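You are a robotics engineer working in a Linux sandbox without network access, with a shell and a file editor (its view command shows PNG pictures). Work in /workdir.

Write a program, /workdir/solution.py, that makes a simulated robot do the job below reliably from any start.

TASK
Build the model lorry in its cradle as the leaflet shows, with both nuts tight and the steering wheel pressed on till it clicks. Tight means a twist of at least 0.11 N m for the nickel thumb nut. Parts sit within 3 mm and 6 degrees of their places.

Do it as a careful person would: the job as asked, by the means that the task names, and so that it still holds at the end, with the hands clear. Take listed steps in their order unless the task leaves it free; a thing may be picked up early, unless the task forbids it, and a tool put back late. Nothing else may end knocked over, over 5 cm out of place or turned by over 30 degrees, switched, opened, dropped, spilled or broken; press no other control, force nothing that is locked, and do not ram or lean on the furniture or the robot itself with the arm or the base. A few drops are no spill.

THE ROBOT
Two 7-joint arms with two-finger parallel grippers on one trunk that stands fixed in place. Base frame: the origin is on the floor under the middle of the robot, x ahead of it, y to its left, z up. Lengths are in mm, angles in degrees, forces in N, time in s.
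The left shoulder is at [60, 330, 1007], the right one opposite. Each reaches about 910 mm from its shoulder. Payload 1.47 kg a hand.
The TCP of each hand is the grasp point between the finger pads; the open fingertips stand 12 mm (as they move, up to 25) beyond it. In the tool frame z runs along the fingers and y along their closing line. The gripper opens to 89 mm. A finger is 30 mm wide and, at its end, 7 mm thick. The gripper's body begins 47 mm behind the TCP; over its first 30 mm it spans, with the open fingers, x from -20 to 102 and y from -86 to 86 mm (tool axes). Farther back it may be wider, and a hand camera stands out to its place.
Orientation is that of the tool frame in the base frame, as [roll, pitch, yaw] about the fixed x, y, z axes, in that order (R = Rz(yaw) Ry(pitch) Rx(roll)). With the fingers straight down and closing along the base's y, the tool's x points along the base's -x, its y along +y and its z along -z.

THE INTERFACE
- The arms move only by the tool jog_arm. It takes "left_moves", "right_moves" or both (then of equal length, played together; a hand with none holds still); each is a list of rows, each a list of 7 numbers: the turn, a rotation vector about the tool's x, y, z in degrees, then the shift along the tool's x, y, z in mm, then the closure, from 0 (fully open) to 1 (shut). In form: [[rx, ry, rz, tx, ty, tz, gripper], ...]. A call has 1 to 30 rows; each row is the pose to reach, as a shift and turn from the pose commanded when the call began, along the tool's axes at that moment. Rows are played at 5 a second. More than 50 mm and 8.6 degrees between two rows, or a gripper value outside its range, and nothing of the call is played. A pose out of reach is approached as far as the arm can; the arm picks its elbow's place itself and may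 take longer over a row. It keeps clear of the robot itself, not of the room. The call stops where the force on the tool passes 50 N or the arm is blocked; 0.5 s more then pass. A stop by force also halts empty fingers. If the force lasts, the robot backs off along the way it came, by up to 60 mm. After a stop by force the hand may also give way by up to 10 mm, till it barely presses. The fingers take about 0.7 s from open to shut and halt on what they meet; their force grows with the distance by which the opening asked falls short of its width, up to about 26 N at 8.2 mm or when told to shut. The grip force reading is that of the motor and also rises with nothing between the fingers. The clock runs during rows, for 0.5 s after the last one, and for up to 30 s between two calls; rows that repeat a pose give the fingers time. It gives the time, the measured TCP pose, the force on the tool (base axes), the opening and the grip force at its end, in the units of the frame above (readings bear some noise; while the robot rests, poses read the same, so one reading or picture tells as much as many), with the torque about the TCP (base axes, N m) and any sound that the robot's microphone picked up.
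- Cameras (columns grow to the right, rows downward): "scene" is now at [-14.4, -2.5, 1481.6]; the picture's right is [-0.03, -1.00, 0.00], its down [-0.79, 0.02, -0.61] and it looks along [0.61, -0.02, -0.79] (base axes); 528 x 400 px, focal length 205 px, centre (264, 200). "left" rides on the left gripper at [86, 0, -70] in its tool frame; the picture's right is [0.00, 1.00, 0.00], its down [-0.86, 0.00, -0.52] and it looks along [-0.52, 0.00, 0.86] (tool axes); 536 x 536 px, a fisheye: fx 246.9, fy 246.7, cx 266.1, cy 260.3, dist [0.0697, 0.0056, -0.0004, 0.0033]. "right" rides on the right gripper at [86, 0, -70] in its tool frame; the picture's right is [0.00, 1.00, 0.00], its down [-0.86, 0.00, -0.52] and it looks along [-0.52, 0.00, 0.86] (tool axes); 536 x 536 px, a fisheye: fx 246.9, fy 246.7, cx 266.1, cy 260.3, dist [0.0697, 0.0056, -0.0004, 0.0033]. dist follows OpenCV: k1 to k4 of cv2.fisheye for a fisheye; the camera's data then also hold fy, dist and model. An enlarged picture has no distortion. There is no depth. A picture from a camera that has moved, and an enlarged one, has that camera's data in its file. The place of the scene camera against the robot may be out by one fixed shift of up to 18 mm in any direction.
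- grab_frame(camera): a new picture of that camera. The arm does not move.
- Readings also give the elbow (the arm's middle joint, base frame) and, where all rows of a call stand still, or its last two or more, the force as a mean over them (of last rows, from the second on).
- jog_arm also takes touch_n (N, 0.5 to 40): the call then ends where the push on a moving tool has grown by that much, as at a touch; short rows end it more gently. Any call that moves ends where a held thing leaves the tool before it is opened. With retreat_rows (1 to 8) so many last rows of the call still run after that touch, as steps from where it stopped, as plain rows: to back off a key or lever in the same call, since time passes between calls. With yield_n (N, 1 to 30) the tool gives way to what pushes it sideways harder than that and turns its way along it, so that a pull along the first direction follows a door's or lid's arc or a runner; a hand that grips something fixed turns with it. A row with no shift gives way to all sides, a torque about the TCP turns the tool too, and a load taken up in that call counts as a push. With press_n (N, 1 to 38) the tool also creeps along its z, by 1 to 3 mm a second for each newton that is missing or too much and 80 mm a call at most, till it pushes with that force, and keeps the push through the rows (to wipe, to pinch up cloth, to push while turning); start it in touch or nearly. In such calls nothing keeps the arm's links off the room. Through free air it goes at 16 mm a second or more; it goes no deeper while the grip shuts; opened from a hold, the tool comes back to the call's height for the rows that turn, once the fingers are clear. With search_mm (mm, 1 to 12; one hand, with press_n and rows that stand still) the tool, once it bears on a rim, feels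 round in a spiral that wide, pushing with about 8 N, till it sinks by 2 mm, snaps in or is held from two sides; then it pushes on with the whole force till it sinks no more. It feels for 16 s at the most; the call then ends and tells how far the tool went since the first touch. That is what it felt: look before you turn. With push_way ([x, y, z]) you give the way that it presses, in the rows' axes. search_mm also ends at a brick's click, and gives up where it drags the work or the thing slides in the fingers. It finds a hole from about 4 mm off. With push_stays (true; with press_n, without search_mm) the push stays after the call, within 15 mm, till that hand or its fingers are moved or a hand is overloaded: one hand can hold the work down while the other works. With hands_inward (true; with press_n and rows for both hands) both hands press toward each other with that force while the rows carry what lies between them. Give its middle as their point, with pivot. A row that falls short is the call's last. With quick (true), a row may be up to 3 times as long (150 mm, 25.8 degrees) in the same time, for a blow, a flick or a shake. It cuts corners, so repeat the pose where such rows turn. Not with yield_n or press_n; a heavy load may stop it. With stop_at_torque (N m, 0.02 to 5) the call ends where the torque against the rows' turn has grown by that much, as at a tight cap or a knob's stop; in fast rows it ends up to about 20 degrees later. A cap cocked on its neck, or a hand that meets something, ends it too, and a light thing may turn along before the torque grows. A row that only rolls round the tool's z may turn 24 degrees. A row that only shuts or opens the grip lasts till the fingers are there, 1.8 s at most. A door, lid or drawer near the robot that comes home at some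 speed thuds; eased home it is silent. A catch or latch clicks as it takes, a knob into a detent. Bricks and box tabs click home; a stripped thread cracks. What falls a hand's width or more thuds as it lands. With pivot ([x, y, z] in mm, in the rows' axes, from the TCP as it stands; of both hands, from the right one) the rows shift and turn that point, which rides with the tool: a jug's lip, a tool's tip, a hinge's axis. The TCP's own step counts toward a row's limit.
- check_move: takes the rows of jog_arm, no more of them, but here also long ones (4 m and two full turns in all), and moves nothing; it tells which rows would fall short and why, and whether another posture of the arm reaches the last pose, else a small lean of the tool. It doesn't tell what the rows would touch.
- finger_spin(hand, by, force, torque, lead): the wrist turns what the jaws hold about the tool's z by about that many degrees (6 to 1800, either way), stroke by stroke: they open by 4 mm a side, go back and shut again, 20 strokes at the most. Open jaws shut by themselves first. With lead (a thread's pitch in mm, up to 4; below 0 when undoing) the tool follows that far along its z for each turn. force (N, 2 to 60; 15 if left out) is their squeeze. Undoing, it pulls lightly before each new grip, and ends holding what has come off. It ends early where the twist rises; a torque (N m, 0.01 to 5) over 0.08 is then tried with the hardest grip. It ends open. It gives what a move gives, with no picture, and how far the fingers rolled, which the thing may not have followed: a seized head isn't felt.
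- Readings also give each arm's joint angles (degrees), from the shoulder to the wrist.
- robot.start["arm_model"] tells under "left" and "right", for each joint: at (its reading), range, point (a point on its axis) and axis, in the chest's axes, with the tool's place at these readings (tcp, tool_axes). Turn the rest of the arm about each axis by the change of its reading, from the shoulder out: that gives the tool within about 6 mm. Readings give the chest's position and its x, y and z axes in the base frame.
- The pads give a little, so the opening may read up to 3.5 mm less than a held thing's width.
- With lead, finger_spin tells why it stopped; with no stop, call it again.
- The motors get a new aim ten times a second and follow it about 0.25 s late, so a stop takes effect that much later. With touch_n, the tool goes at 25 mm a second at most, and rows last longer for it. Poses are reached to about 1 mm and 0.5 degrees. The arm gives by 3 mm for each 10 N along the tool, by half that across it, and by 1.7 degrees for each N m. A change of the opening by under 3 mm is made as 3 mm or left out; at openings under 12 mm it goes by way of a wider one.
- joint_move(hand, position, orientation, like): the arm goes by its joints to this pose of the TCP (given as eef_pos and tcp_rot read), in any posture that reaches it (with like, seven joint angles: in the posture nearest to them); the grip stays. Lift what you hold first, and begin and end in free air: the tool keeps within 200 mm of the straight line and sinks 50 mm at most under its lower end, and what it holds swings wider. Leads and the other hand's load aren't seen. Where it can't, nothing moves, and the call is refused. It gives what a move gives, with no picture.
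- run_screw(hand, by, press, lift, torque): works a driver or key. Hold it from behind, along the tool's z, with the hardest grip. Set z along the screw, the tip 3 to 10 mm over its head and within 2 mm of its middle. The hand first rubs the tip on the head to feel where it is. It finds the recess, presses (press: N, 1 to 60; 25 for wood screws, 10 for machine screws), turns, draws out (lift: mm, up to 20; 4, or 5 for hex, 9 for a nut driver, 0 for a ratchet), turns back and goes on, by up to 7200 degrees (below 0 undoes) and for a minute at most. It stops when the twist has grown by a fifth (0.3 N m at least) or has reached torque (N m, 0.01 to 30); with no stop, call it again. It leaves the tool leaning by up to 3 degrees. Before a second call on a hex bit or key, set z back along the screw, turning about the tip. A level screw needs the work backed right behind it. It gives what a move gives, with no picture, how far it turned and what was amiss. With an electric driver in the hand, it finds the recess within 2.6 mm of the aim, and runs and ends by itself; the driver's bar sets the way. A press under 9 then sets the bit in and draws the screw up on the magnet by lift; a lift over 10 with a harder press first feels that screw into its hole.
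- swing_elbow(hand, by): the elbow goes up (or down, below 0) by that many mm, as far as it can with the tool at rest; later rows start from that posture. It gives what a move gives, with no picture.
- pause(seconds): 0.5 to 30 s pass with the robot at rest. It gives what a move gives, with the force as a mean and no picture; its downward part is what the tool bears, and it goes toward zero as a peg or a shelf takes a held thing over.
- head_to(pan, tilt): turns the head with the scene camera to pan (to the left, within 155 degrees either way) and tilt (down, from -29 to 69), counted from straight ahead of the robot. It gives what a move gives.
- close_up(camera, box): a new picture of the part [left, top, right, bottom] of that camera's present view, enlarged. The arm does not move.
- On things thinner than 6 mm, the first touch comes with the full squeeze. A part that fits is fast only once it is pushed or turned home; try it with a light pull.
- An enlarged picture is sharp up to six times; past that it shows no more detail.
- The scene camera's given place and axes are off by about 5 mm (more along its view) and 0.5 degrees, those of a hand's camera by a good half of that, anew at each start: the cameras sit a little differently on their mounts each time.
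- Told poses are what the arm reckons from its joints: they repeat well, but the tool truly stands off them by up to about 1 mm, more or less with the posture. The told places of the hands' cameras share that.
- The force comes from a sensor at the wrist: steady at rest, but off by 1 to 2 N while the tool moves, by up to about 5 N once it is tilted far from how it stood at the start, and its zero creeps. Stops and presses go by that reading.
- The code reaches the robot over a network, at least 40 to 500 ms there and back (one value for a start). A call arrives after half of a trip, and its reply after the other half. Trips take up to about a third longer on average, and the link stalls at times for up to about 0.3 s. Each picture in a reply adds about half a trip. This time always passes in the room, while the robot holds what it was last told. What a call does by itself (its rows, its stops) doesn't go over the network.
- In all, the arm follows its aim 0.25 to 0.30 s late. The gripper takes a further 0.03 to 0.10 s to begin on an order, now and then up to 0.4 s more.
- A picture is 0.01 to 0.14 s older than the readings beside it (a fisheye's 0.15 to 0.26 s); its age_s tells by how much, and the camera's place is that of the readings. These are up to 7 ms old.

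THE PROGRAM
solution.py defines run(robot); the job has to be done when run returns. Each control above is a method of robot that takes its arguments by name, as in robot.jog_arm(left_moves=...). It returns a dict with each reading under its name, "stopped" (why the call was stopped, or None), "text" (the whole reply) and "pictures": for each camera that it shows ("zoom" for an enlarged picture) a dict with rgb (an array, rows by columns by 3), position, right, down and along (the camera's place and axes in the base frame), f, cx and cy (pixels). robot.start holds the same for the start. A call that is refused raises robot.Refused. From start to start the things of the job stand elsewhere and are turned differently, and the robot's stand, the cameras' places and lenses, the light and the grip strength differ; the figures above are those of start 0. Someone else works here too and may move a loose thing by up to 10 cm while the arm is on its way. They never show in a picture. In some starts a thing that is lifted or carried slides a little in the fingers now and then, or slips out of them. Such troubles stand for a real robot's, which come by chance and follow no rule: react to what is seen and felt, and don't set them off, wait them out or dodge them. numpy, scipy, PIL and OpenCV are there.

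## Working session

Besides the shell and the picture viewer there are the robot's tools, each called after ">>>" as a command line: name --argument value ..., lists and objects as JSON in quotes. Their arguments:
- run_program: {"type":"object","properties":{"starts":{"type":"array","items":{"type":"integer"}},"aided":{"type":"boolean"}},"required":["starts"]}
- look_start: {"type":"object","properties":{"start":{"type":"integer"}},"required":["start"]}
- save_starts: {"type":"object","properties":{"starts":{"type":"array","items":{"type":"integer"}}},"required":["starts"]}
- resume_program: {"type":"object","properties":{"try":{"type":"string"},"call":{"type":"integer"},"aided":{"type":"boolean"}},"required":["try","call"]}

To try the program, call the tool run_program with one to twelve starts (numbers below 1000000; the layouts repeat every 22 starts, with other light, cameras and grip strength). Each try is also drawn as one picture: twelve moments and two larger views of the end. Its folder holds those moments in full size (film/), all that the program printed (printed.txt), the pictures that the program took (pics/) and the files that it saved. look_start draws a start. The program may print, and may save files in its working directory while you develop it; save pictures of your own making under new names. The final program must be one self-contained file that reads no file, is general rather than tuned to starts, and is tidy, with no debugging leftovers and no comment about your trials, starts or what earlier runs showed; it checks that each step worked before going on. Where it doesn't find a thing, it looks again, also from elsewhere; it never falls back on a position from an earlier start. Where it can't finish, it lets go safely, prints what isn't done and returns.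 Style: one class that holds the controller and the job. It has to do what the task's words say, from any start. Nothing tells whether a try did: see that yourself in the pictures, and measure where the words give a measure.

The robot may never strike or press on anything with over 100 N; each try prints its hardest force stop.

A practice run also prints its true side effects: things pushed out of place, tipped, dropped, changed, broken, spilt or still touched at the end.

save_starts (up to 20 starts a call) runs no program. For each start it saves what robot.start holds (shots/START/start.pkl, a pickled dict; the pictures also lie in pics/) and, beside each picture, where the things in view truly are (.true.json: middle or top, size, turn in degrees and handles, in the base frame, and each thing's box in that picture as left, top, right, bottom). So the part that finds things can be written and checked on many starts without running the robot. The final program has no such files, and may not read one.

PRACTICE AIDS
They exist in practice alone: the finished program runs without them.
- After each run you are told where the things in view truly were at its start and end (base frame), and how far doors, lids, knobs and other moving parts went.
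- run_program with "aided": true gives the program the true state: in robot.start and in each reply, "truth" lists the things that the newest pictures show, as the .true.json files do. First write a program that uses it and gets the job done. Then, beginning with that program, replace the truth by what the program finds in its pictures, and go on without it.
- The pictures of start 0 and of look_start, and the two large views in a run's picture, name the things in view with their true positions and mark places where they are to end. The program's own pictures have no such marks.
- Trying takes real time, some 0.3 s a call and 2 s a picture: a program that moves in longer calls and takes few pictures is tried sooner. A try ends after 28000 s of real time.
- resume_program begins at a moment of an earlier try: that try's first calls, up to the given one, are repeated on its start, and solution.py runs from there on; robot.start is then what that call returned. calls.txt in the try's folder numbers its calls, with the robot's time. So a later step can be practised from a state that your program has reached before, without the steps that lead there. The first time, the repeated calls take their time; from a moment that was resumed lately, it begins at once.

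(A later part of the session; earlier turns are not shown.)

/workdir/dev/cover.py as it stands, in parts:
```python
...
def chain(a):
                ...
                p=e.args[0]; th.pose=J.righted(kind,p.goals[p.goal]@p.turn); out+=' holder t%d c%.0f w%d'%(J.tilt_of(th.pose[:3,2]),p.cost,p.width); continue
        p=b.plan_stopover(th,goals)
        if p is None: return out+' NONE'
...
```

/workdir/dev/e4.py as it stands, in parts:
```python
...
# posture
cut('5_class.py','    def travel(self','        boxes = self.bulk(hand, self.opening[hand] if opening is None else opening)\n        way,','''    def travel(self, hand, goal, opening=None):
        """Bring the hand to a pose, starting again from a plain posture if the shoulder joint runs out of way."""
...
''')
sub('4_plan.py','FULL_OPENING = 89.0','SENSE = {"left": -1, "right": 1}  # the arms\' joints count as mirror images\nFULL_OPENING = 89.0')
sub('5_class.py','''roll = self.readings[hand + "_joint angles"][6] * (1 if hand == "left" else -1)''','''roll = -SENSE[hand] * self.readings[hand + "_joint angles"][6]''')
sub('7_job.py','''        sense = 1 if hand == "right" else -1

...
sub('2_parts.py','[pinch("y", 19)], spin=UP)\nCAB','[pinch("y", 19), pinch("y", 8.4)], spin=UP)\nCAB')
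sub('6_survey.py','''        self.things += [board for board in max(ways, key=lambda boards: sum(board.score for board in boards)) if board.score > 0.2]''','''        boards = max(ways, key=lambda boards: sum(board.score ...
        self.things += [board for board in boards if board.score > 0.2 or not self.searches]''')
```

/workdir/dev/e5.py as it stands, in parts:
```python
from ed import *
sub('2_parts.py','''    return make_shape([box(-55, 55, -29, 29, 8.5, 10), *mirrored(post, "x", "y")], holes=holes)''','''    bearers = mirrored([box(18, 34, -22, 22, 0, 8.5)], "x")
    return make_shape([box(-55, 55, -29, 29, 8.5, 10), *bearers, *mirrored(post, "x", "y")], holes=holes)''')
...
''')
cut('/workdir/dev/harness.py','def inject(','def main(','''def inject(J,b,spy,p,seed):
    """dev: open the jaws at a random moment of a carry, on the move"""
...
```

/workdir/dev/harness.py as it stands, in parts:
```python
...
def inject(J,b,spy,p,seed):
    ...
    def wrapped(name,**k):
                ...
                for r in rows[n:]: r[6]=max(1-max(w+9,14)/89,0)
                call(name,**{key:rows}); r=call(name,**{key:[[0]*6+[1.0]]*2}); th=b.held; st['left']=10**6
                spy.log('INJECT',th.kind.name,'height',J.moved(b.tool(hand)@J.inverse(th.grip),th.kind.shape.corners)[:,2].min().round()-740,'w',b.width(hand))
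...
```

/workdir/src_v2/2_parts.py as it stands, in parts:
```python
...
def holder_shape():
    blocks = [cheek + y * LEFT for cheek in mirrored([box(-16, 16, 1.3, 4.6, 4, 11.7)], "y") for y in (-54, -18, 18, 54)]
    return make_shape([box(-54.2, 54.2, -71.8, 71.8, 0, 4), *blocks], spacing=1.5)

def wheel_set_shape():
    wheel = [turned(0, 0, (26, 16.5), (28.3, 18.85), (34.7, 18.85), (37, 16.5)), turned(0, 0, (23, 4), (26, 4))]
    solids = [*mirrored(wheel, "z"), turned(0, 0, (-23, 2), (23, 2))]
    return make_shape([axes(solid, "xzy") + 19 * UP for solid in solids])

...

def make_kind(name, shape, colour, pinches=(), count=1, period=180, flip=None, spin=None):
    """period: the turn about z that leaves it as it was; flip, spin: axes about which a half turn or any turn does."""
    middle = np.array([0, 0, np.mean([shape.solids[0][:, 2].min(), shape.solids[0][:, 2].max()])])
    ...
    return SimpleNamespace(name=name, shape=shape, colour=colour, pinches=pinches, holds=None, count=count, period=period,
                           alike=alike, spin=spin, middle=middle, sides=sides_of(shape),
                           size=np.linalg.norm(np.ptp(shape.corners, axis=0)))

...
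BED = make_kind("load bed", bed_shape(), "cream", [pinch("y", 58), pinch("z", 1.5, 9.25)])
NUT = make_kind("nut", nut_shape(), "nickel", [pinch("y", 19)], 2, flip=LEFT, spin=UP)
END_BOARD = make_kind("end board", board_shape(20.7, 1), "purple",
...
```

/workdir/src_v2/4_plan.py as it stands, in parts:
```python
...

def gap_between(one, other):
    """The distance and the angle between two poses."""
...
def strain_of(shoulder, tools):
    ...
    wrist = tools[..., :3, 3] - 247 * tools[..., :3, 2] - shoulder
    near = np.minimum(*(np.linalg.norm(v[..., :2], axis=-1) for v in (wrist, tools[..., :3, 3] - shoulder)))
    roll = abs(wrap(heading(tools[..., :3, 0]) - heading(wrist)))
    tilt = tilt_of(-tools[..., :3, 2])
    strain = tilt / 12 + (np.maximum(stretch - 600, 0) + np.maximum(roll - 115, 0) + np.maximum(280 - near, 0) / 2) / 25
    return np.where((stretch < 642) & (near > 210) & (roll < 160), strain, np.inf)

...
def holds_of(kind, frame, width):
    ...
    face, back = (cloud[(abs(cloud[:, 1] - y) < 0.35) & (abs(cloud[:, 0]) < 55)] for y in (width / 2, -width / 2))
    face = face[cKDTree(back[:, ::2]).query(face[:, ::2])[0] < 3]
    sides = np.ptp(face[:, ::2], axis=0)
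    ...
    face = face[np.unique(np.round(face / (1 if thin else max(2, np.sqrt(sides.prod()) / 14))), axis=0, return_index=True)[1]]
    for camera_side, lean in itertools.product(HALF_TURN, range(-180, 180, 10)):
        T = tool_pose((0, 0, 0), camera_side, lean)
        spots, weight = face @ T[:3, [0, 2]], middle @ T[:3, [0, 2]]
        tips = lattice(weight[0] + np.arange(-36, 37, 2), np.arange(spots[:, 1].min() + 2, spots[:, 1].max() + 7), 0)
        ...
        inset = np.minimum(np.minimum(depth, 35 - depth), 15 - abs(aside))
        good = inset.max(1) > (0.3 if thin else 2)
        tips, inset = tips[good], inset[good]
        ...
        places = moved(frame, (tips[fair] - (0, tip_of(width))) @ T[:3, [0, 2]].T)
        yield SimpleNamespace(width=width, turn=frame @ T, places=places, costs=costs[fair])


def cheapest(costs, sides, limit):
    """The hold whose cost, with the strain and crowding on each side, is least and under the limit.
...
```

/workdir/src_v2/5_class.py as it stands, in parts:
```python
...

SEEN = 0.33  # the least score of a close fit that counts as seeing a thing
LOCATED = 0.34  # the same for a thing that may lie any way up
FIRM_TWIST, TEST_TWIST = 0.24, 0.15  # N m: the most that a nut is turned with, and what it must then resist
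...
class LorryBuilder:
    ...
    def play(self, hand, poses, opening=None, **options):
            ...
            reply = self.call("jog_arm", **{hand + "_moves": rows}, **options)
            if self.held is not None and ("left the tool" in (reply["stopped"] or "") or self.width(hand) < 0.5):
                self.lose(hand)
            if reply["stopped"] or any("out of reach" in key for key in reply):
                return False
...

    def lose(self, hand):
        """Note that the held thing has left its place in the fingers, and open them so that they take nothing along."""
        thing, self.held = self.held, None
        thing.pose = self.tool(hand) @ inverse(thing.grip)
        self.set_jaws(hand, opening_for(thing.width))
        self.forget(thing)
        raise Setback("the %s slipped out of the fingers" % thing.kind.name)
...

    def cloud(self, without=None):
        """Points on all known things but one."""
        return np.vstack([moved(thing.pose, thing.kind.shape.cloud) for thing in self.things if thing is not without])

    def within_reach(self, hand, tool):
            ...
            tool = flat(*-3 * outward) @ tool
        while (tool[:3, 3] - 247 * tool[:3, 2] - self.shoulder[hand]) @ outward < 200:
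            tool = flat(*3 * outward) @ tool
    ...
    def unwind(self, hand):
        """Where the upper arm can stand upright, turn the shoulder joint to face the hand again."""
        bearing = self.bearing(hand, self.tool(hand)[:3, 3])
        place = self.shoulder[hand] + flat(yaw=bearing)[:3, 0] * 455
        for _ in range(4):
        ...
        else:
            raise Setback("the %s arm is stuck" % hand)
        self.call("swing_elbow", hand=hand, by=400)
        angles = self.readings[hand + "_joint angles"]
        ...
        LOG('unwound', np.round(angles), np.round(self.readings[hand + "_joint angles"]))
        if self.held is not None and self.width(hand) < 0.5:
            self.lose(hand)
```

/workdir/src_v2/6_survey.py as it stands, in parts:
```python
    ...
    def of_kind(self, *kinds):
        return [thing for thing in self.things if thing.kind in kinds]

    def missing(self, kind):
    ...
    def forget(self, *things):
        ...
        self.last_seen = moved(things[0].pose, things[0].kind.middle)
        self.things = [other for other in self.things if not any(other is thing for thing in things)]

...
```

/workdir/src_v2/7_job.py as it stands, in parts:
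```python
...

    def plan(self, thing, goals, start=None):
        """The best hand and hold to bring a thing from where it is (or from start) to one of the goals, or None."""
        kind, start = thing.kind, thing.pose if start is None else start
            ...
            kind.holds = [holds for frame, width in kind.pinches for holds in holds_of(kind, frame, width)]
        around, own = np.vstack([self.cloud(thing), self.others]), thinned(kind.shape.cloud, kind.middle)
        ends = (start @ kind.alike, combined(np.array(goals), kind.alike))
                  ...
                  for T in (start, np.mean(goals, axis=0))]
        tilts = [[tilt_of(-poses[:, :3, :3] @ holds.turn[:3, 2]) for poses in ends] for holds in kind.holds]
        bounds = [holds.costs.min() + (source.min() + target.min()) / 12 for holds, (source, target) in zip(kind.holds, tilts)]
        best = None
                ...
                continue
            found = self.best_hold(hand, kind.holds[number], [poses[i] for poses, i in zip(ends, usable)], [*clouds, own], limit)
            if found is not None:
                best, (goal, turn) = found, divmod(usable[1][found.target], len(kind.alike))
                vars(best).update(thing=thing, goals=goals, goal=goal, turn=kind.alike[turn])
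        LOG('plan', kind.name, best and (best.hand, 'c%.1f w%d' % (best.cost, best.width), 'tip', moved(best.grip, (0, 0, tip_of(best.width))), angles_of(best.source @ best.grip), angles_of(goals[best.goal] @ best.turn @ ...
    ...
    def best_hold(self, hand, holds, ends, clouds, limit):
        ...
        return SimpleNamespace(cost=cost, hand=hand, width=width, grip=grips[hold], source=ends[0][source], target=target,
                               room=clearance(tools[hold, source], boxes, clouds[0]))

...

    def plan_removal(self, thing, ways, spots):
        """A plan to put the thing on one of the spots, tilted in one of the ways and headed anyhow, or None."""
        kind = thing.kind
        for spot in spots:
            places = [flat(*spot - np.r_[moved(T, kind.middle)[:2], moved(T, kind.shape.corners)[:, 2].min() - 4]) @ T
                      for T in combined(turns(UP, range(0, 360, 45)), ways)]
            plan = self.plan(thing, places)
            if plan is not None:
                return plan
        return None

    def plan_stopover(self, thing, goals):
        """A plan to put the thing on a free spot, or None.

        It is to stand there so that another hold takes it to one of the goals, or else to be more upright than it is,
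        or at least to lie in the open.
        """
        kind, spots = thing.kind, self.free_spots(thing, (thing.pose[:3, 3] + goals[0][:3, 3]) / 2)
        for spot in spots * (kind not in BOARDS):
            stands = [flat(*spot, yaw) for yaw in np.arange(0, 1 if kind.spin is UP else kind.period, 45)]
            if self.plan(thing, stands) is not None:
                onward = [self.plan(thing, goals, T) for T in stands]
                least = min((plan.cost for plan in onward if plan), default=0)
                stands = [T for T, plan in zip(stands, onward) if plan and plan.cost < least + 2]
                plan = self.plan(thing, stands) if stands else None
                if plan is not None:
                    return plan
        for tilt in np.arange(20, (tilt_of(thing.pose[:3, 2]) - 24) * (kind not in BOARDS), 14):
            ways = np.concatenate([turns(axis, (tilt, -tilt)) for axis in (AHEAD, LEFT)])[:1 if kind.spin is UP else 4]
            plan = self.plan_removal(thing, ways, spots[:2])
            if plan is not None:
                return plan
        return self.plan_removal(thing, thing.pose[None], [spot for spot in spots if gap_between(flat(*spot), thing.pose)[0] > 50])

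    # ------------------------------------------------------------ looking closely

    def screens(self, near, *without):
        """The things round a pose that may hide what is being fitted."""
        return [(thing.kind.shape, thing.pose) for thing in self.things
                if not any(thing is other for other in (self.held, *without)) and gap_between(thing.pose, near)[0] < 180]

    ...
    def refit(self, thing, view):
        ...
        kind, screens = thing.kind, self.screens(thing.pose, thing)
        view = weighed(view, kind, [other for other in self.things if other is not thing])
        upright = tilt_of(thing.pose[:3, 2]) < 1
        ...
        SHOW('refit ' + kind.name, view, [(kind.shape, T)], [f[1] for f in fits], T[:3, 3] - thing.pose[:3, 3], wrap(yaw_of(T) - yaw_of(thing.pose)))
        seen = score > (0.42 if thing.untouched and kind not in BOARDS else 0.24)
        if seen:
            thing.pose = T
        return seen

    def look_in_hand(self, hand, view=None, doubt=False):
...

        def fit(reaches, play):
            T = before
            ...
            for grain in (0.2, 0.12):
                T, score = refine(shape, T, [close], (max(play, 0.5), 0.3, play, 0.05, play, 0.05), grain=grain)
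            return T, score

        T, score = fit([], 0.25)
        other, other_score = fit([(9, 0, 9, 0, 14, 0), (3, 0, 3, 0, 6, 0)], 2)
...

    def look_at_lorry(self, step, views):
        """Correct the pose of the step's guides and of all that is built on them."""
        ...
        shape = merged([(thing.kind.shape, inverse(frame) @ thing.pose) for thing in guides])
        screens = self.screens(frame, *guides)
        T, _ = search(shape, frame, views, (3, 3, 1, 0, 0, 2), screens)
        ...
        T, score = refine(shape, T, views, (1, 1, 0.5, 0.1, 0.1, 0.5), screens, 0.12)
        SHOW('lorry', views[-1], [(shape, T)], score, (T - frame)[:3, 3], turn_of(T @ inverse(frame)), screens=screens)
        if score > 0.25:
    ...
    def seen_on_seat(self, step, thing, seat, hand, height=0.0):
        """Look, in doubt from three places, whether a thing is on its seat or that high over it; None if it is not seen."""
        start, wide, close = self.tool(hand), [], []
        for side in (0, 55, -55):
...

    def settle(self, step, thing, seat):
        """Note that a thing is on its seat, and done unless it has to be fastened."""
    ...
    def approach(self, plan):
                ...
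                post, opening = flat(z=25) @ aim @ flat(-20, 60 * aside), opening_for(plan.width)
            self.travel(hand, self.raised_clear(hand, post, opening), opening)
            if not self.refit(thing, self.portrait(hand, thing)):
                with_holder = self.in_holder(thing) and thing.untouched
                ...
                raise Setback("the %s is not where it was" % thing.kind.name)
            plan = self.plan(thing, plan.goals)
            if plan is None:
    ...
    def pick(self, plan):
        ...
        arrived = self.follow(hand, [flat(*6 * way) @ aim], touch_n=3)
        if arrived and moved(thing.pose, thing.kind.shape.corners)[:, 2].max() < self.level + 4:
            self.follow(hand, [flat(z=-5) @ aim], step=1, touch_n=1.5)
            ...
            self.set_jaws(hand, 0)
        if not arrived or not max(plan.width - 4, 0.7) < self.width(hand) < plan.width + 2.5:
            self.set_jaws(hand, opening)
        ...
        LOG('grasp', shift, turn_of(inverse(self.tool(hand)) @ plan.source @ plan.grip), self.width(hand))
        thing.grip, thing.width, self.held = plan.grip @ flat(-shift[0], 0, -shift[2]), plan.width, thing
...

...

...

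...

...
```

```bash
cd /workdir/dev && cat > e52.py <<'EOF'
from ed import *
# 1 reach
cut('4_plan.py','    near = np.minimum(*(np.linalg','    roll = abs(','''    near = np.minimum(radius_of(wrist), radius_of(tools[..., :3, 3] - shoulder) + 65)
    clear = (near > 215) & (radius_of(wrist + shoulder * (0, 2, 0)) > 240)  # of its own shoulder and of the other one
''')
sub('4_plan.py','(stretch < 642) & (near > 210) & (roll < 160)','clear & (stretch < 642) & (roll < 160)')
sub('4_plan.py','def gap_between','''def radius_of(vector):
    return np.hypot(vector[..., 0], vector[..., 1])


def gap_between''')
sub('5_class.py','@ outward < 200:','@ outward < 212:')
cut('5_class.py','''        bearing = self.bearing(hand, self.tool(hand)[:3, 3])
        place = self.shoulder[hand] + flat(yaw=bearing)[:3, 0] * 455''','''        else:
            raise Setback("the %s arm is stuck"''','''        bearing = SENSE[hand] * np.clip(SENSE[hand] * self.bearing(hand, self.tool(hand)[:3, 3]), -60, 45)
        place, own_side = self.shoulder[hand] + flat(yaw=bearing)[:3, 0] * 455, -SENSE[hand] * LEFT
        for escape in (self.away(hand, self.tool(hand)), own_side + UP, AHEAD + UP / 2, own_side + AHEAD, UP, UP):
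            if self.cross(hand, self.raised_clear(hand, tool_pose((*place[:2], self.level + 330), bearing))):
                break
            self.follow(hand, [flat(*25 * escape) @ self.tool(hand)], touch_n=4)
''')
sub('7_job.py','''            self.travel(hand, self.raised_clear(hand, post, opening), opening)
''','''            self.failed_holds.append(aim)  # it stays listed if the arm does not get there
            self.travel(hand, self.raised_clear(hand, post, opening), opening)
            self.failed_holds.pop()
''')
# 2 look_in_hand
sub('7_job.py','''        def fit(reaches, play):''','''        def amount(T):
            return visible_edges(shape, T, close, most=9000).weight.sum() + 1e-9

        def fit(reaches, play):''')
sub('7_job.py','''grain=grain)
            return T, score

        T, score = fit([], 0.25)''','''grain=grain)
            return T, score * np.sqrt(min(amount(T) / amount(before), 1))

        T, score = fit([], 0.25)''')
# 3 seen_on_seat
cut('7_job.py','''        start, wide, close = self.tool(hand), [], []''','''    def settle(''','''        kind, start, wide, close = thing.kind, self.tool(hand), [], []
        aside = (thing.pose if kind in BOARDS else start)[:3, 1] * (1, 1, 0)
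        off_plane = aside @ (start @ CAMERA_MOUNT - thing.pose)[:3, 3]
        for side in np.array([0, 55, -75]) * np.copysign(1, off_plane):
            if side:
                self.travel(hand, self.raised_clear(hand, flat(*side * aside) @ start @ flat(-20)))
            wide.append(self.picture(hand, moved(thing.pose, kind.middle), 150))
            close.append(self.portrait(hand, thing) if kind.size < 35 else wide[-1])
            self.look_at_lorry(step, wide)
            goal = flat(z=height) @ self.seat_pose(step, seat)
            T, score = self.fit_on_seat(thing, goal, close)
            edge_on = kind in BOARDS and abs(off_plane + side) < 35
            if score > SURE * kind.clarity and sits(kind, T, goal) and not edge_on:
                break
        if score < SEEN * kind.clarity:
            return None
        thing.pose = T
        return bool(sits(kind, T, goal))

''')
cut('5_class.py','SEEN = 0.33','LOCATED','SURE, SEEN = 0.58, 0.47  # the least scores of a close fit: to need no further look, and to count at all\n')
sub('5_class.py','# the same for a thing','# the least score for a thing')
sub('2_parts.py','flip=None, spin=None):\n    """period: the turn about z that leaves it as it was; flip, spin: axes about which a half turn or any turn does."""','''flip=None, spin=None, clarity=1.0):
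    """A kind of thing.

    period: the turn about z that leaves it as it was; flip, spin: axes about which a half turn or any turn does;
    clarity: how well its edges show, compared with those of painted things.
    """''')
sub('2_parts.py','sides=sides_of(shape),\n','sides=sides_of(shape), clarity=clarity,\n')
sub('2_parts.py','flip=LEFT, spin=UP)','flip=LEFT, spin=UP, clarity=0.7)')
sub('7_job.py','seen = score > (0.42 if','seen = score > (0.42 * kind.clarity if')
# 4 refit z
sub('7_job.py','''        if seen:
            thing.pose = T
        return seen''','''        if seen:
            thing.pose = flat(z=thing.pose[2, 3] - T[2, 3]) @ T
        return seen''')
# 5 pick
cut('7_job.py','''        if arrived and moved(thing.pose''','''        if not arrived or not max(''','''        if arrived and plan.shallow:
            self.follow(hand, [flat(z=-4) @ aim], step=1, touch_n=1.5)
        elif arrived:
            self.follow(hand, [aim], step=3, touch_n=3)
        short = (self.tool(hand) - aim)[:3, 3]
        arrived = radius_of(short) < 3 and short[2] < (1.2 if plan.shallow else 3)
        if arrived:
            self.set_jaws(hand, max(plan.width - 10, 0))
''')
sub('7_job.py','plan.grip @ flat(-shift[0], 0, -shift[2]), plan.width, thing','plan.grip @ flat(-shift[0], 0, -shift[2]), self.width(hand), thing')
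sub('5_class.py','''            if self.held is not None and ("left the tool" in (reply["stopped"] or "") or self.width(hand) < 0.5):
                self.lose(hand)
''','''            self.mind_grip(hand)
''')
cut('5_class.py','    def lose(','''        thing, self.held = self.held, None''','''    def mind_grip(self, hand):
        """If the held thing has left its place in the fingers, open them so that they take nothing along."""
        if self.held is None:
            return
        if self.width(hand) > max(self.held.width - 4, 0.5) and "left the tool" not in (self.readings["stopped"] or ""):
            return
''')
sub('5_class.py','''        if self.held is not None and self.width(hand) < 0.5:
            self.lose(hand)''','''        self.mind_grip(hand)''')
sub('5_class.py','opening_for(thing.width))\n        self.forget','opening_for(thing.width + 2))\n        self.forget')
sub('harness.py' if 0 else '/workdir/dev/harness.py','[[0]*6+[1.0]]*2','[[0]*6+[k[key][0][6]]]*2')
# 6 skew
cut('4_plan.py','    face = face[cKDTree(back','    for camera_side, lean','''    gaps, opposite = cKDTree(back[:, ::2]).query(face[:, ::2])
    pairs = np.stack([face, back[opposite]], 1)[gaps < gaps.min() + 3]
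    sides = np.ptp(pairs[:, 0, ::2], axis=0)
    thin = kind in BOARDS and sides.min() < 2
    cells = np.round(pairs[:, 0] / (1 if thin else max(2, np.sqrt(sides.prod()) / 14)))
    pairs = pairs[np.unique(cells, axis=0, return_index=True)[1]]
''')
cut('4_plan.py','        spots, weight = face @','        good = inset','''        ends, weight = pairs @ T[:3, [0, 2]], middle @ T[:3, [0, 2]]
        ends = ends[:, :1 if gaps.min() < 1 else 2]
        spots, depths = ends.mean(1), ends[..., 1].max(1)
        tips = lattice(weight[0] + np.arange(-36, 37, 2), np.arange(depths.min() + 2, depths.max() + 7), 0).reshape(-1, 3)[:, :2]
        aside, depth = np.moveaxis(tips[:, None, None] - ends, -1, 0)
        inset = np.minimum(np.minimum(depth, 35 - depth), 15 - abs(aside)).min(2)
''')
sub('4_plan.py','places=places, costs=costs[fair])','places=places, costs=costs[fair], insets=inset.max(1)[fair])')
sub('4_plan.py','def cheapest(','''def slanted_holds(kind, T):
    """Holds across the long edges of a board that lies at a slant, with the jaws closing level."""
    _, y, z = np.cross(UP, T[:3, 0]) @ T[:3, :3]
    turn = np.arctan2(z, y)
    if kind not in BOARDS or not 0.07 < abs(np.cos(turn)) < 0.65:
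        return []
    return list(holds_of(kind, pose(kind.middle, np.degrees(turn) * AHEAD), 28 * abs(np.sin(turn)) + 1.8 * abs(np.cos(turn))))


def cheapest(''')
sub('7_job.py','''    def plan(self, thing, goals, start=None):
        """The best hand and hold to bring a thing from where it is (or from start) to one of the goals, or None."""''','''    def plan(self, thing, goals, start=None, roughly=False):
        """The best hand and hold to bring a thing from where it is (or from start) to one of the goals, or None."""''')
sub('7_job.py','''        around, own = np.vstack''','''        choices = kind.holds + (slanted_holds(kind, start) if roughly else [])
        around, own = np.vstack''')
sub('7_job.py','for poses in ends] for holds in kind.holds]','for poses in ends] for holds in choices]')
sub('7_job.py','in zip(kind.holds, tilts)]','in zip(choices, tilts)]')
sub('7_job.py','self.best_hold(hand, kind.holds[number]','self.best_hold(hand, choices[number]')
sub('7_job.py','goal=goal, turn=kind.alike[turn])','goal=goal, turn=kind.alike[turn], roughly=roughly)')
sub('7_job.py','plan = self.plan(thing, plan.goals)','plan = self.plan(thing, plan.goals, roughly=plan.roughly)')
sub('7_job.py','room=clearance(tools[hold, source], boxes, clouds[0]))','room=clearance(tools[hold, source], boxes, clouds[0]), shallow=holds.insets[hold] < 3)')
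# 9 holder
cut('2_parts.py','    blocks = [cheek','\n\n\ndef wheel_set','''    base = np.vstack([*(oblong(-54.7, 54.7, -71.8, 71.8, z, 2) for z in (0, 3)), oblong(-53.7, 53.7, -70.8, 70.8, 4, 1.6)])
    cheeks = mirrored([box(-15.5, 15.5, 1.55, 4.85, 4, 11.7)], "y")
    return make_shape([base, *(cheek + y * LEFT for cheek in cheeks for y in (-54, -18, 18, 54))], spacing=1.5)''')
cut('7_job.py','''        screens = self.screens(frame, *guides)''','''        SHOW('lorry''','''        screens, rise = self.screens(frame, *guides), float(guides[0].kind is not HOLDER)
        T, _ = search(shape, frame, views, (3, 3, rise, 0, 0, 2), screens)
        T, _ = refine(shape, T, views, (1.5, 1.5, rise, 0, 0, 1), screens, 0.2)
        T, score = refine(shape, T, views, (1, 1, rise / 2, 0.1, 0.1, 0.5), screens, 0.12)
''')
EOF
python3 e52.py && cd .. && cat src/3_see.py | sed -n '/^def make_thing/,$p' | head -230
```

```text
def make_thing(kind, T, score=1.0):
    return SimpleNamespace(kind=kind, pose=T, score=score, seat=None, done=False, untouched=True)


def patches(view, colour, kind, level):
    """The places over the table of patches in a colour mask that may be things of the kind, the largest first."""
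    scale, extent = view.fx / (view.pose[2, 3] - level), np.ptp(kind.shape.corners, axis=0)
    seeds = cv2.morphologyEx(cv2.medianBlur(colour.astype(np.uint8), 3), cv2.MORPH_CLOSE, disc(4 * scale))
    _, _, stats, centres = cv2.connectedComponentsWithStats(seeds)
    areas = stats[:, cv2.CC_STAT_AREA] / scale ** 2
    return [on_level(view, centres[i], level + extent[2] / 2)[0] for i in np.argsort(-areas)
            if i and 0.05 * extent[0] * max(extent[1], 10) < areas[i] < 10 * kind.size ** 2]


def sightings(view, kinds, level):
    """All that looks like one of the kinds standing on the table: things with a pose and a score."""
    tints, bare = tints_of(view)
    scale = view.fx / (view.pose[2, 3] - level)
    small = cv2.resize(cv2.medianBlur((~bare).astype(np.uint8), 5), None, fx=0.25, fy=0.25, interpolation=cv2.INTER_NEAREST)
    bulky = cv2.resize(cv2.morphologyEx(small, cv2.MORPH_OPEN, disc(150 * scale / 4)), bare.shape[::-1])
    found = []
    for kind in kinds:
        colour = coloured(tints, kind.colour)
        evidence = (0.5 * colour + 0.5 * ~bare).astype(np.float32)
        radius = np.hypot(*np.ptp(kind.shape.corners, axis=0)[:2]) / 2
        yaws = (0,) if kind.spin is UP else np.arange(0, kind.period, np.clip(300 / radius, 6, 15))
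        for x, y, _ in patches(view, colour * (1 - bulky), kind, level):
            matches = sorted((outline_match(view, evidence, kind.shape, flat(x, y, level, yaw), radius + 4) for yaw in yaws),
                             key=lambda match: -match[0])
            others = [m for m in matches if abs(wrap(yaw_of(m[1]) - yaw_of(matches[0][1]), kind.period)) > 60]
            for match, T in matches[:1] + others[:1]:
                if match > max(0.35, 0.8 * matches[0][0]):
                    _, T = outline_match(view, evidence, kind.shape, T, 6)
                    T, _ = search(kind.shape, T, [view], (3, 3, 0, 0, 0, 8 * (len(yaws) > 1)), pitch=0.8)
                    T, score = refine(kind.shape, T, [view], (2, 2, 0, 0, 0, 4), grain=0.4)
                    match, _ = outline_match(view, evidence, kind.shape, T, 0)
                    found.append(make_thing(kind, T, match * (score + 0.3)))
    return found


def righted(kind, T):
    """Of the poses that leave a thing as it is, the most upright one, with its axis of pinching level if it is round."""
    poses = T @ kind.alike
    if kind.spin is not None:
        poses = combined(poses, turns(kind.spin, np.arange(-7, 8), kind.middle[2]))
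    return poses[np.argmax(poses[:, 2, 2] + 0.01 * abs(poses[:, 2, 0]) * (kind.spin is UP))]


def distance_between(kind, one, other):
    """How far a thing's corners move, on average, from one pose to the other or its like."""
    corners = np.c_[kind.shape.corners, np.ones(len(kind.shape.corners))].T
    return np.linalg.norm((one - other @ kind.alike) @ corners, axis=1).mean(1).min()


def sits(kind, T, goal):
    """Whether a thing at T is on a goal: not beside it, not turned, and nowhere too high."""
    error = min(inverse(goal) @ T @ kind.alike, key=lambda offset: np.linalg.norm(turn_of(offset)))
    shifts = moved(error, kind.shape.corners) - kind.shape.corners
    LOG('   sits', error[:3, 3], turn_of(error), 'aside %.1f rise %.1f' % (np.linalg.norm(shifts[:, :2].mean(0)), shifts[:, 2].max()))
    return np.linalg.norm(shifts[:, :2].mean(0)) < 2.2 and np.linalg.norm(turn_of(error)) < 9 and shifts[:, 2].max() < 1.8


def leads_in(view, kind, top, ignored):
    """Where, over the points of a top and off the ignored ones, a weighed view shows most evidence for the kind."""
    level, leads = top[0, 2], []
    scale = view.fx / (view.pose[2, 3] - level)

    def pixels_of(points):
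        return project(view, points[moved(inverse(view.pose), points)[:, 2] > 80]).astype(np.int32)

    wanted = cv2.fillConvexPoly(np.zeros_like(view.evidence), cv2.convexHull(pixels_of(top)), 1)
    wanted = cv2.dilate(wanted, np.ones((int(90 * scale),) * 2))
    for pixel in pixels_of(ignored).tolist():
        cv2.circle(wanted, pixel, int(12 * scale), 0, -1)
    solid = cv2.blur(wanted * (view.evidence > 0.75), (5, 5)) ** 4
    for _ in range(3):
        amount = cv2.filter2D(solid, -1, np.float32(disc(kind.size * scale)), borderType=cv2.BORDER_CONSTANT)
        _, most, _, pixel = cv2.minMaxLoc(amount)
        if most < 12 * scale ** 2:
            break
        patch = solid * cv2.circle(np.zeros_like(solid), pixel, int((kind.size / 2 + 8) * scale), 1, -1)
        row, column = np.rint(center_of_mass(patch)).astype(int)
        ray = rays_of(view, (column, row))[0]
        leads.append(view.pose[:3, 3] + ray * (min(view.depth[row, column], (level - view.pose[2, 3]) / ray[2]) - 10))
        solid -= patch
    return leads


def volume_of(views, screens, ticks, level):
    """For each cell of a lattice, how much weighed views speak for (up to 1) or against (below 0) the thing being there."""
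    cells = np.stack(np.meshgrid(*ticks, indexing="ij"), -1)
    points, pros, cons = cells.reshape(len(ticks[0]), -1, 3), 0, 0
    for view in views:
        covered = sampled(view, np.minimum(view.depth, 1e4), points) < np.linalg.norm(points - view.pose[:3, 3], axis=2) - 1.5
        vote = sampled(view, np.float32(np.interp(view.evidence, (0, 0.25, 0.5, 1), (-1, -0.1, 0, 1))), points) * ~covered
        pros, cons = pros + np.maximum(vote, 0), cons + np.maximum(-vote, 0)
    volume = ((pros * 0.15 ** cons - 0.4 * cons) / len(views)).reshape(cells.shape[:3])
    volume[cells[..., 2] < level - 1] = -0.6
    for shape, T in screens:
        for solid, faces in zip(shape.solids, shape.planes):
            block = tuple(slice(*np.searchsorted(tick, (values.min(), values.max()))) for tick, values in zip(ticks, moved(T, solid).T))
            volume[block][(moved(inverse(T), cells[block]) @ faces[:, :3].T + faces[:, 3] < -1).all(-1)] = -0.6
    return volume


def best_shifts(volume, clouds):
    """For each cloud of offsets in cells, the cell round which it gathers the most of a volume."""
    offsets = np.rint(clouds).astype(int)
    margin = abs(offsets).max()
    windows = sliding_window_view(np.pad(volume, margin, constant_values=-0.4), volume.shape)
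    return np.array([np.unravel_index(sum(windows[tuple(cell)] for cell in cloud + margin).argmax(), volume.shape) for cloud in offsets])


def climb(volume, points, frames, places, spreads, tilting):
    """Move poses of points, in a volume's cells, by shrinking random steps to where they gather most; the best first."""
    gyration, random = np.sqrt(points.var(0).sum() - points.var(0)), np.random.default_rng(0)
    for spread in spreads:
        smooth = gaussian_filter(volume, max(0.6 * spread, 0.6))
        for _ in range(9):
            steps = random.normal(size=(2, len(places), 20, 3)) * spread * np.linspace(0, 1, 20)[:, None]
            swings, vertical = steps[0] / gyration, frames[:, None, 2]
            if not tilting:
                swings = vertical * (swings * vertical).sum(2, keepdims=True)
            frames = frames[:, None] @ Rotation.from_rotvec(swings.reshape(-1, 3)).as_matrix().reshape(-1, 20, 3, 3)
            places = places[:, None] + steps[1]
            index = np.moveaxis(np.rint(frames @ points.T + places[..., None]).astype(int), 2, 0)
            scores = smooth.ravel()[np.ravel_multi_index(index, smooth.shape, mode="clip")].mean(-1)
            best = np.arange(len(places)), scores.argmax(1)
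            frames, places, scores = frames[best], places[best], scores[best]
    return [(frames[i], places[i]) for i in np.argsort(-scores)]


def gap_below(kind, T, screens, level):
    """How far a thing could fall till it meets the table or a screen."""
    points = moved(T, kind.shape.cloud[::3])
    eye = points.mean(0) + 1e4 * UP
    distance = np.linalg.norm(points - eye, axis=1)
    return min((cast(eye, (points - eye) / distance[:, None], screens)[0] - distance).min(), points[:, 2].min() - level)


def rough_poses(kind, views, screens, place, level):
    """Poses in which a thing near a place lies within the evidence of all views: tilted any way, and on each of its sides."""
    cell, half = max(1.3, kind.size / 50), kind.size / 2 + 45
    corner = np.array([place[0] - half, place[1] - half, level - 4.5 * cell])
    ticks = [np.arange(start, start + length, cell) for start, length in zip(corner, (2 * half, 2 * half, 135))]
    volume = volume_of(views, screens, ticks, level)
    volume = 0.25 * volume + 0.75 * maximum_filter(volume, 3)
    middle = kind.shape.cloud.mean(0)
    points = (np.random.default_rng(0).permutation(kind.shape.cloud)[:150] - middle) / cell
    sides = np.concatenate([turns(AHEAD, (0, 90, 180, 270)), turns(LEFT, (90, 270))])
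    frames = combined(turns(UP, range(0, 360, 15)), sides)[:, :3, :3]
    coarse = gaussian_filter(maximum_filter(volume, 2), 1)[::3, ::3, ::3]
    places = 3.0 * best_shifts(coarse, points[:50] @ frames.transpose(0, 2, 1) / 3)
    spreads, poses = (kind.size / cell / 20, kind.size / cell / 40, 0.4), []
    for tilting, wanted, group in [(False, 2, slice(side, None, 6)) for side in range(6)] + [(True, 8, slice(None))]:
        wanted += len(poses)
        for frame, position in climb(volume, points, frames[group], places[group], spreads, tilting)[:60 if tilting else 8]:
            T = righted(kind, np.block([[frame, (corner + cell * position - frame @ middle)[:, None]], [np.eye(4)[3]]]))
            gap = 0 if tilting else gap_below(kind, T, screens, level)
            T = flat(z=-gap * (-5 < gap < 9)) @ T
            if all(distance_between(kind, T, other) > max(2.5, kind.size / 25) for other in poses):
                poses.append(T)
            if len(poses) == wanted:
                break
    return poses


def depth_in(kind, T, screens, level):
    """How deep a thing would be in the table or in a screen."""
    points = moved(T, kind.shape.cloud)
    depths = [-(moved(inverse(frame), points[::3]) @ faces[:, :3].T + faces[:, 3]).max(1).min()
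              for shape, frame in screens for faces in shape.planes]
    return max([level - points[:, 2].min(), *depths])


def levelled(kind, T):
    """The pose, turned about the thing's middle till the side that faces down most is level."""
    down = min(kind.sides @ T[:3, :3].T, key=lambda normal: normal[2])
    middle, axis = moved(T, kind.middle), np.cross(UP, down)
    return pose(middle, axis / (np.linalg.norm(axis) + 1e-9) * tilt_of(-down)) @ flat(*-middle) @ T


def locate(kind, views, screens, place, level, guesses=()):
    """The thing of the kind, any way up, that fits weighed views of a place best; level poses are likelier."""
    def tried(T, tilting=True, grains=(0.6, 0.4, 0.25)):
        freedom = np.array([1, 1, 1, turn * tilting, turn * tilting, turn])
        for grain in grains:
            T, score = refine(kind.shape, T, views, freedom * grain * 8, screens, grain)
        match = np.mean([outline_match(view, view.evidence, kind.shape, T, 0)[0] for view in views])
        resting = depth_in(kind, T, screens, level) < 3 and gap_below(kind, T, screens, level) < 4
        return make_thing(kind, T, (match + 0.3) * score * (1 if resting else 0.75) * (1 if tilting else 1.12))

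    def best(things):
        return max(things, key=lambda thing: thing.score)

    turn = np.degrees(6 / kind.size)
    poses = [search(kind.shape, T, views, (12, 12, 0, 0, 0, 3), screens, 0.8)[0] for T in guesses
             if np.linalg.norm((moved(T, kind.middle) - place)[:2]) < kind.size / 2 + 30]
    found = sorted(map(tried, poses + rough_poses(kind, views, screens, place, level)), key=lambda thing: -thing.score)[:3]
    found += [tried(found[0].pose @ turns(axis, [180], kind.middle[2])[0]) for axis in np.eye(3)]
    free, flush = best(found), best(tried(levelled(kind, thing.pose), False) for thing in found)
    thing = best([free, flush])
    T = righted(kind, tried(thing.pose, thing is free, [0.15]).pose)
    height = moved(T, kind.shape.corners)[:, 2].min() - level
    return make_thing(kind, flat(z=-height * (thing is flush and abs(height) < 2)) @ T, thing.score)


def overlap(one, other):
    """The share of the smaller one's footprint that two things have in common."""
    hulls = [cv2.convexHull(moved(thing.pose, thing.kind.shape.corners)[:, :2].astype(np.float32)) for thing in (one, other)]
    return cv2.intersectConvexConvex(*hulls)[0] / min(map(cv2.contourArea, hulls))


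def lay_of_the_table(views, things, middle, cell=8):
    """Points that bound whatever stands on the table besides the things, and points well inside its free top."""
    xs, ys = (np.arange(-700, 701, cell) + middle[i] for i in (0, 1))
    bare = [cv2.morphologyEx(tints_of(view)[1].astype(np.uint8), cv2.MORPH_OPEN, disc(7)) for view in views]
    known = [np.max([silhouette(view, thing.kind.shape, thing.pose) for thing in things], axis=0) for view in views]
    explained = [a | cv2.dilate(b, disc(11 if view.dist is None else 5)) for a, b, view in zip(bare, known, views)]

    def shown(masks, z):
        points = lattice(xs, ys, z)
        return np.max([sampled(view, 255 * mask, points) > 250 for view, mask in zip(views, masks)], axis=0).astype(np.uint8)

    _, labels = cv2.connectedComponents(cv2.morphologyEx(shown(bare, middle[2]), cv2.MORPH_OPEN, disc(3)))
    main = np.argwhere(labels == np.bincount(labels[labels > 0]).argmax())[:, ::-1].astype(np.float32)
    table = cv2.fillConvexPoly(np.zeros(labels.shape, np.uint8), np.rint(cv2.boxPoints(cv2.minAreaRect(main))).astype(np.int32), 1)
    standing = cv2.morphologyEx(cv2.erode(table, disc(5)) * (1 - shown(explained, middle[2])), cv2.MORPH_OPEN, disc(3))
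    free = lattice(xs, ys, middle[2])[cv2.erode(table * (1 - standing), disc(11)) > 0]
    points = []
```

```bash
cd /workdir/dev && cat > e53.py <<'EOF'
from ed import *
cut('7_job.py','    def plan_removal(','    # ------------------------------------------------------------ looking closely','''    def plan_removal(self, thing, ways, spots):
        """A plan to put the thing on one of the spots, tilted in one of the ways and headed anyhow, or None."""
        for spot in spots:
            plan = self.plan(thing, [over(spot, thing.kind, T) for T in combined(turns(UP, range(0, 360, 45)), ways)], roughly=True)
            if plan is not None:
                return plan
        return None

    def onward_cost(self, thing, start, routes):
        """The cost of bringing a thing from start to a goal of the first route that there is a hold for."""
        for number, goals in enumerate(routes):
            plan = self.plan(thing, goals, start)
            if plan is not None:
                return plan.cost + 5 * number
        return np.inf

    def plan_stopover(self, thing, routes):
        """A plan to put the thing on a free spot, or None.

        It is to rest there so that another hold takes it on by one of the routes, or else to be more upright
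        than it is, or at least to lie in the open.
        """
        kind, spots = thing.kind, self.free_spots(thing, (thing.pose[:3, 3] + routes[0][0][:3, 3]) / 2)
        yaws, board = np.arange(0, 1 if kind.spin is UP else kind.period, 45), kind in BOARDS
        for spot in spots:
            places = rests = [flat(*spot, yaw) for yaw in yaws]
            if board:
                places = [over(spot, kind, flat(yaw=yaw - yaw_of(thing.pose)) @ thing.pose) for yaw in yaws]
                rests = [T @ pose((0, 14, 0.9), 90 * AHEAD) for T in rests]
            if self.plan(thing, places, roughly=board) is not None:
                costs = [self.onward_cost(thing, T, routes) for T in rests]
                places = [T for T, cost in zip(places, costs) if cost < min(costs) + 2]
                plan = self.plan(thing, places, roughly=board) if places else None
                if plan is not None:
                    return plan
        for tilt in np.arange(20, (tilt_of(thing.pose[:3, 2]) - 24) * (not board), 14):
            ways = np.concatenate([turns(axis, (tilt, -tilt)) for axis in (AHEAD, LEFT)])[:1 if kind.spin is UP else 4]
            plan = self.plan_removal(thing, ways, spots[:2])
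            if plan is not None:
                return plan
        return self.plan_removal(thing, thing.pose[None], [spot for spot in spots if gap_between(flat(*spot), thing.pose)[0] > 50])

''')
sub('4_plan.py','def slanted_holds(','''def over(spot, kind, T):
    """The pose, shifted so that a thing hangs just over a spot."""
    return flat(*spot - np.r_[moved(T, kind.middle)[:2], moved(T, kind.shape.corners)[:, 2].min() - 4]) @ T


def slanted_holds(''')
cut('7_job.py','    def stand_in_holder(','    # ------------------------------------------------------------ fastening','''    def holder_steps(self, board):
        """Steps that stand a board in a free slot of the holder: upright or, unless it stands there already, on its end."""
        if board.kind not in BOARDS or not self.of_kind(HOLDER):
            return []
        holder, length = self.of_kind(HOLDER)[0], board.kind.shape.corners[:, 0].max()
        others = self.cloud(board, holder)
        slots = [flat(0, y, 4) for _, y in BOARDS_IN_HOLDER if np.linalg.norm(others - moved(holder.pose, (0, y, 12)), axis=1).min() > 12]
        standing = abs(board.pose[2, 1]) < 0.2 and self.in_holder(board)
        ways = [np.eye(4), pose((-14, 0, length), 90 * LEFT)][:2 - standing]
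        return [make_step(board.kind, (HOLDER,), [slot @ way for slot in slots], 8) for way in ways if slots]

    def stand_in_holder(self, board):
        """Stand a board in the holder, from where its faces can be taken; tells whether there was a way to."""
        for step in self.holder_steps(board):
            plan = self.plan(board, self.goals_of(step))
            if plan is not None:
                plan = self.pick(plan)
                self.fit_in(step, plan, step.seats[plan.goal])
                self.release(plan.hand, 40)
                self.forget(board)
                return True
        return False

''')
sub('5_class.py','''    def cloud(self, without=None):
        """Points on all known things but one."""
        return np.vstack([moved(thing.pose, thing.kind.shape.cloud) for thing in self.things if thing is not without])''','''    def things_but(self, *without):
        return [thing for thing in self.things if not any(thing is other for other in without)]

    def cloud(self, *without):
        """Points on all known things but these."""
        return np.vstack([moved(thing.pose, thing.kind.shape.cloud) for thing in self.things_but(*without)])''')
sub('6_survey.py','[other for other in self.things if not any(other is thing for thing in things)]','self.things_but(*things)')
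sub('7_job.py','''for thing in self.things
                if not any(thing is other for other in (self.held, *without)) and gap_between''','''for thing in self.things_but(self.held, *without)
                if gap_between''')
sub('7_job.py','[other for other in self.things if other is not thing])','self.things_but(thing))')
sub('7_job.py','''    def look_at_lorry(''','''    def goals_of(self, step):
        return [self.seat_pose(step, seat) for seat in step.seats]

    def look_at_lorry(''')
cut('7_job.py','''        strays = [thing for thing in loose if''','''    def recover(''','''        loose = [thing for thing in loose if self.in_the_way(thing)] or sorted(loose, key=lambda thing: thing.untouched)
        plans = list(filter(None, (self.plan(thing, goals) for thing in loose)))
        if plans:
            plan = self.pick(min(plans, key=lambda plan: (not plan.thing.untouched, plan.cost)))
            return self.place(step, plan, seats[plan.goal])
        if kind in BOARDS and self.missing(HOLDER):
            return self.look_for(HOLDER)
        if not any(map(self.stand_in_holder, loose)):
            plans = (self.plan_stopover(thing, [goals, *map(self.goals_of, self.holder_steps(thing))]) for thing in loose)
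            self.carry_out(next(filter(None, plans), None), loose[0])
        return None

''')
sub('7_job.py','thing.seat is None and thing.kind is not kind and not thing.untouched and overlap(thing, self.cradle) > 0.3','thing.kind is not kind and self.in_the_way(thing)')
sub('7_job.py','''    def advance(self):''','''    def in_the_way(self, thing):
        return thing.seat is None and not thing.untouched and overlap(thing, self.cradle) > 0.3

    def advance(self):''')
sub('/workdir/dev/cover.py','b.plan_stopover(th,goals)','b.plan_stopover(th,[goals,*map(b.goals_of,b.holder_steps(th))])')
EOF
python3 e53.py && cd .. && ls runs | tail -30 && cat > dev/t1.py <<'EOF'
from off import *
for run,call in (('049_start18',910),('049_start18',932)):
    b,_=state(run,call)
    st=next(s for s in J.LEAFLET if b.undone(s))
    for th in b.of_kind(st.kind):
        if th.seat is None and not th.untouched:
            t=time.time(); print(th.kind.name,th.pose[:3,3],th.pose[2,:3]); L=J.LOG; J.LOG=lambda *a:None
            p=b.plan_stopover(th,[b.goals_of(st),*map(b.goals_of,b.holder_steps(th))]); J.LOG=L
            print(p and (p.hand,p.cost,p.width,J.angles_of(p.source@p.grip),p.room,p.shallow),time.time()-t)
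EOF
python3 dev/t1.py
```

```text
040_start4
041_start1
041_start16
041_start2
041_start20
041_start4
041_start7
041_start8
042_start3
043_start3
044_start3
045_start1
045_start10
045_start4
045_start6
046_start6
047_start10
047_start11
047_start13
047_start2
047_start4
047_start7
047_start8
048_start10
049_start14
049_start17
049_start18
049_start19
050_start14
051_start14
```

```bash
cd /workdir && ls runs/049_start18/state_*.pkl | tail -8 && cat > dev/t1.py <<'EOF'
from off import *
for f in sorted(glob.glob('/workdir/runs/049_start18/state_*.pkl'))[-8:]:
    b,_=state('049_start18',int(f.split('_')[-1][:-4]))
    st=next(s for s in J.LEAFLET if b.undone(s)); print(f[-8:],st.kind.name)
    for th in b.things:
        if th.seat is None and not th.untouched and th.kind in J.BOARDS:
            t=time.time(); print(th.kind.name,th.pose[:3,3],th.pose[2,:3]); L=J.LOG; J.LOG=lambda *a:None
            s2=next(s for s in J.LEAFLET if s.kind is th.kind)
            p=b.plan_stopover(th,[b.goals_of(s2),*map(b.goals_of,b.holder_steps(th))]); J.LOG=L
            print(p and (p.hand,p.cost,p.width,J.angles_of(p.source@p.grip),p.room,p.shallow),time.time()-t)
EOF
python3 dev/t1.py
```

```text
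runs/049_start18/state_931.pkl
runs/049_start18/state_932.pkl
runs/049_start18/state_953.pkl
runs/049_start18/state_954.pkl
runs/049_start18/state_975.pkl
runs/049_start18/state_976.pkl
runs/049_start18/state_997.pkl
runs/049_start18/state_998.pkl
_931.pkl side board
side board [ 486.1  -541.93  744.02] [-0.    0.91  0.41]
('right', np.float64(21.420440812804543), np.float64(26.290051989745518), array([45.38, 30.04,  0.  ]), np.float64(1.405731199083725), np.True_) 14.208537101745605
_932.pkl side board
_953.pkl side board
side board [ 485.97 -542.02  744.19] [0.   0.92 0.38]
('right', np.float64(19.269174034389685), np.float64(26.55070907388242), array([ 45.52, -20.24,   0.  ]), np.float64(1.542290902414642), np.True_) 12.653420209884644
_954.pkl side board
_975.pkl side board
side board [ 486.   -542.02  743.92] [-0.   -0.92  0.4 ]
('right', np.float64(24.602655810618437), np.float64(26.430135894032652), array([45.42, 49.82,  0.  ]), np.float64(1.5263919827900594), np.True_) 12.843688249588013
_976.pkl side board
_997.pkl side board
side board [ 485.98 -541.89  743.94] [0.   0.91 0.41]
('right', np.float64(28.133422359921322), np.float64(26.24127328971519), array([45.48, 69.84,  0.  ]), np.float64(1.6138569541143273), np.True_) 19.492151737213135
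_998.pkl side board
```

```bash
cd /workdir && dev/wrap.sh 049_start18 931 && cat solution.py && head -3 runs/049_start18/calls.txt
```

```text
import sys; sys.path.insert(0,'/workdir/dev')
import harness
def run(robot): harness.main(robot,'049_start18',931,drop=0)
1 5.5 s jog_arm
2 6.9 s jog_arm
3 13.8 s jog_arm
```

>>> resume_program --try "049_start18" --call 931 --aided true

```text
start 18: the program ran to its end; ended at 4016 s after 595 calls; force stops 0; side effects: none; picture: runs/052_start18/film.png
truly, at the start (base frame, mm): wheel set middle [417.0, -114.0, 759.0], turned -75.0 degrees; wheel set middle [282.0, -48.0, 759.0], turned -95.0 degrees; wheel set middle [276.0, -125.0, 759.0], turned -84.0 degrees; lorry chassis middle [308.0, -352.0, 767.0], turned 133.0 degrees; brass radiator middle [344.0, -176.0, 757.0], turned 5.0 degrees; teal bonnet middle [549.0, -277.0, 755.0], turned -108.0 degrees; red seat middle [302.0, -206.0, 753.0], turned -159.0 degrees; cream cab middle [555.0, -104.0, 769.0], turned -8.0 degrees; teal cab roof middle [439.0, -34.0, 747.0], turned 114.0 degrees; load bed middle [320.0, -552.0, 753.0], turned 17.0 degrees; side board middle [458.0, -524.0, 758.0], turned -91.0 degrees; side board middle [494.0, -524.0, 758.0], turned -91.0 degrees; end board middle [530.0, -525.0, 758.0], turned -91.0 degrees; end board middle [566.0, -525.0, 758.0], turned -91.0 degrees; steering wheel middle [567.0, -408.0, 744.0], turned 100.0 degrees; nickel thumb nut middle [377.0, -653.0, 745.0], turned -174.0 degrees
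truly, at the end (base frame, mm): wheel set middle [431.0, -238.0, 769.0], turned -90.0 degrees; wheel set middle [433.0, -331.0, 769.0], turned -90.0 degrees; wheel set middle [433.0, -374.0, 769.0], turned -90.0 degrees; lorry chassis middle [432.0, -305.0, 789.0], turned -89.0 degrees; brass radiator middle [344.0, -176.0, 757.0], turned 5.0 degrees; teal bonnet middle [554.0, -225.0, 756.0], turned 45.0 degrees; red seat middle [431.0, -287.0, 798.0], turned -89.0 degrees; cream cab middle [555.0, -104.0, 769.0], turned -8.0 degrees; teal cab roof middle [439.0, -34.0, 747.0], turned 114.0 degrees; load bed middle [433.0, -353.0, 798.0], turned 92.0 degrees; side board middle [459.0, -352.0, 809.0], turned -88.0 degrees; side board middle [407.0, -354.0, 809.0], turned -88.0 degrees; end board middle [434.0, -406.0, 809.0], turned -179.0 degrees; end board middle [431.0, -302.0, 809.0], turned -178.0 degrees; steering wheel middle [567.0, -408.0, 744.0], turned 100.0 degrees; nickel thumb nut middle [432.0, -327.0, 800.0], turned 170.0 degrees
Setback: the fingers missed the side board.
Setback: the side board slipped out of the fingers.
Setback: the bonnet slipped out of the fingers.
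Giving up: too many setbacks.
Not done: 1 x bonnet, 1 x radiator, 1 x steering wheel, 1 x cab, 1 x roof.
```

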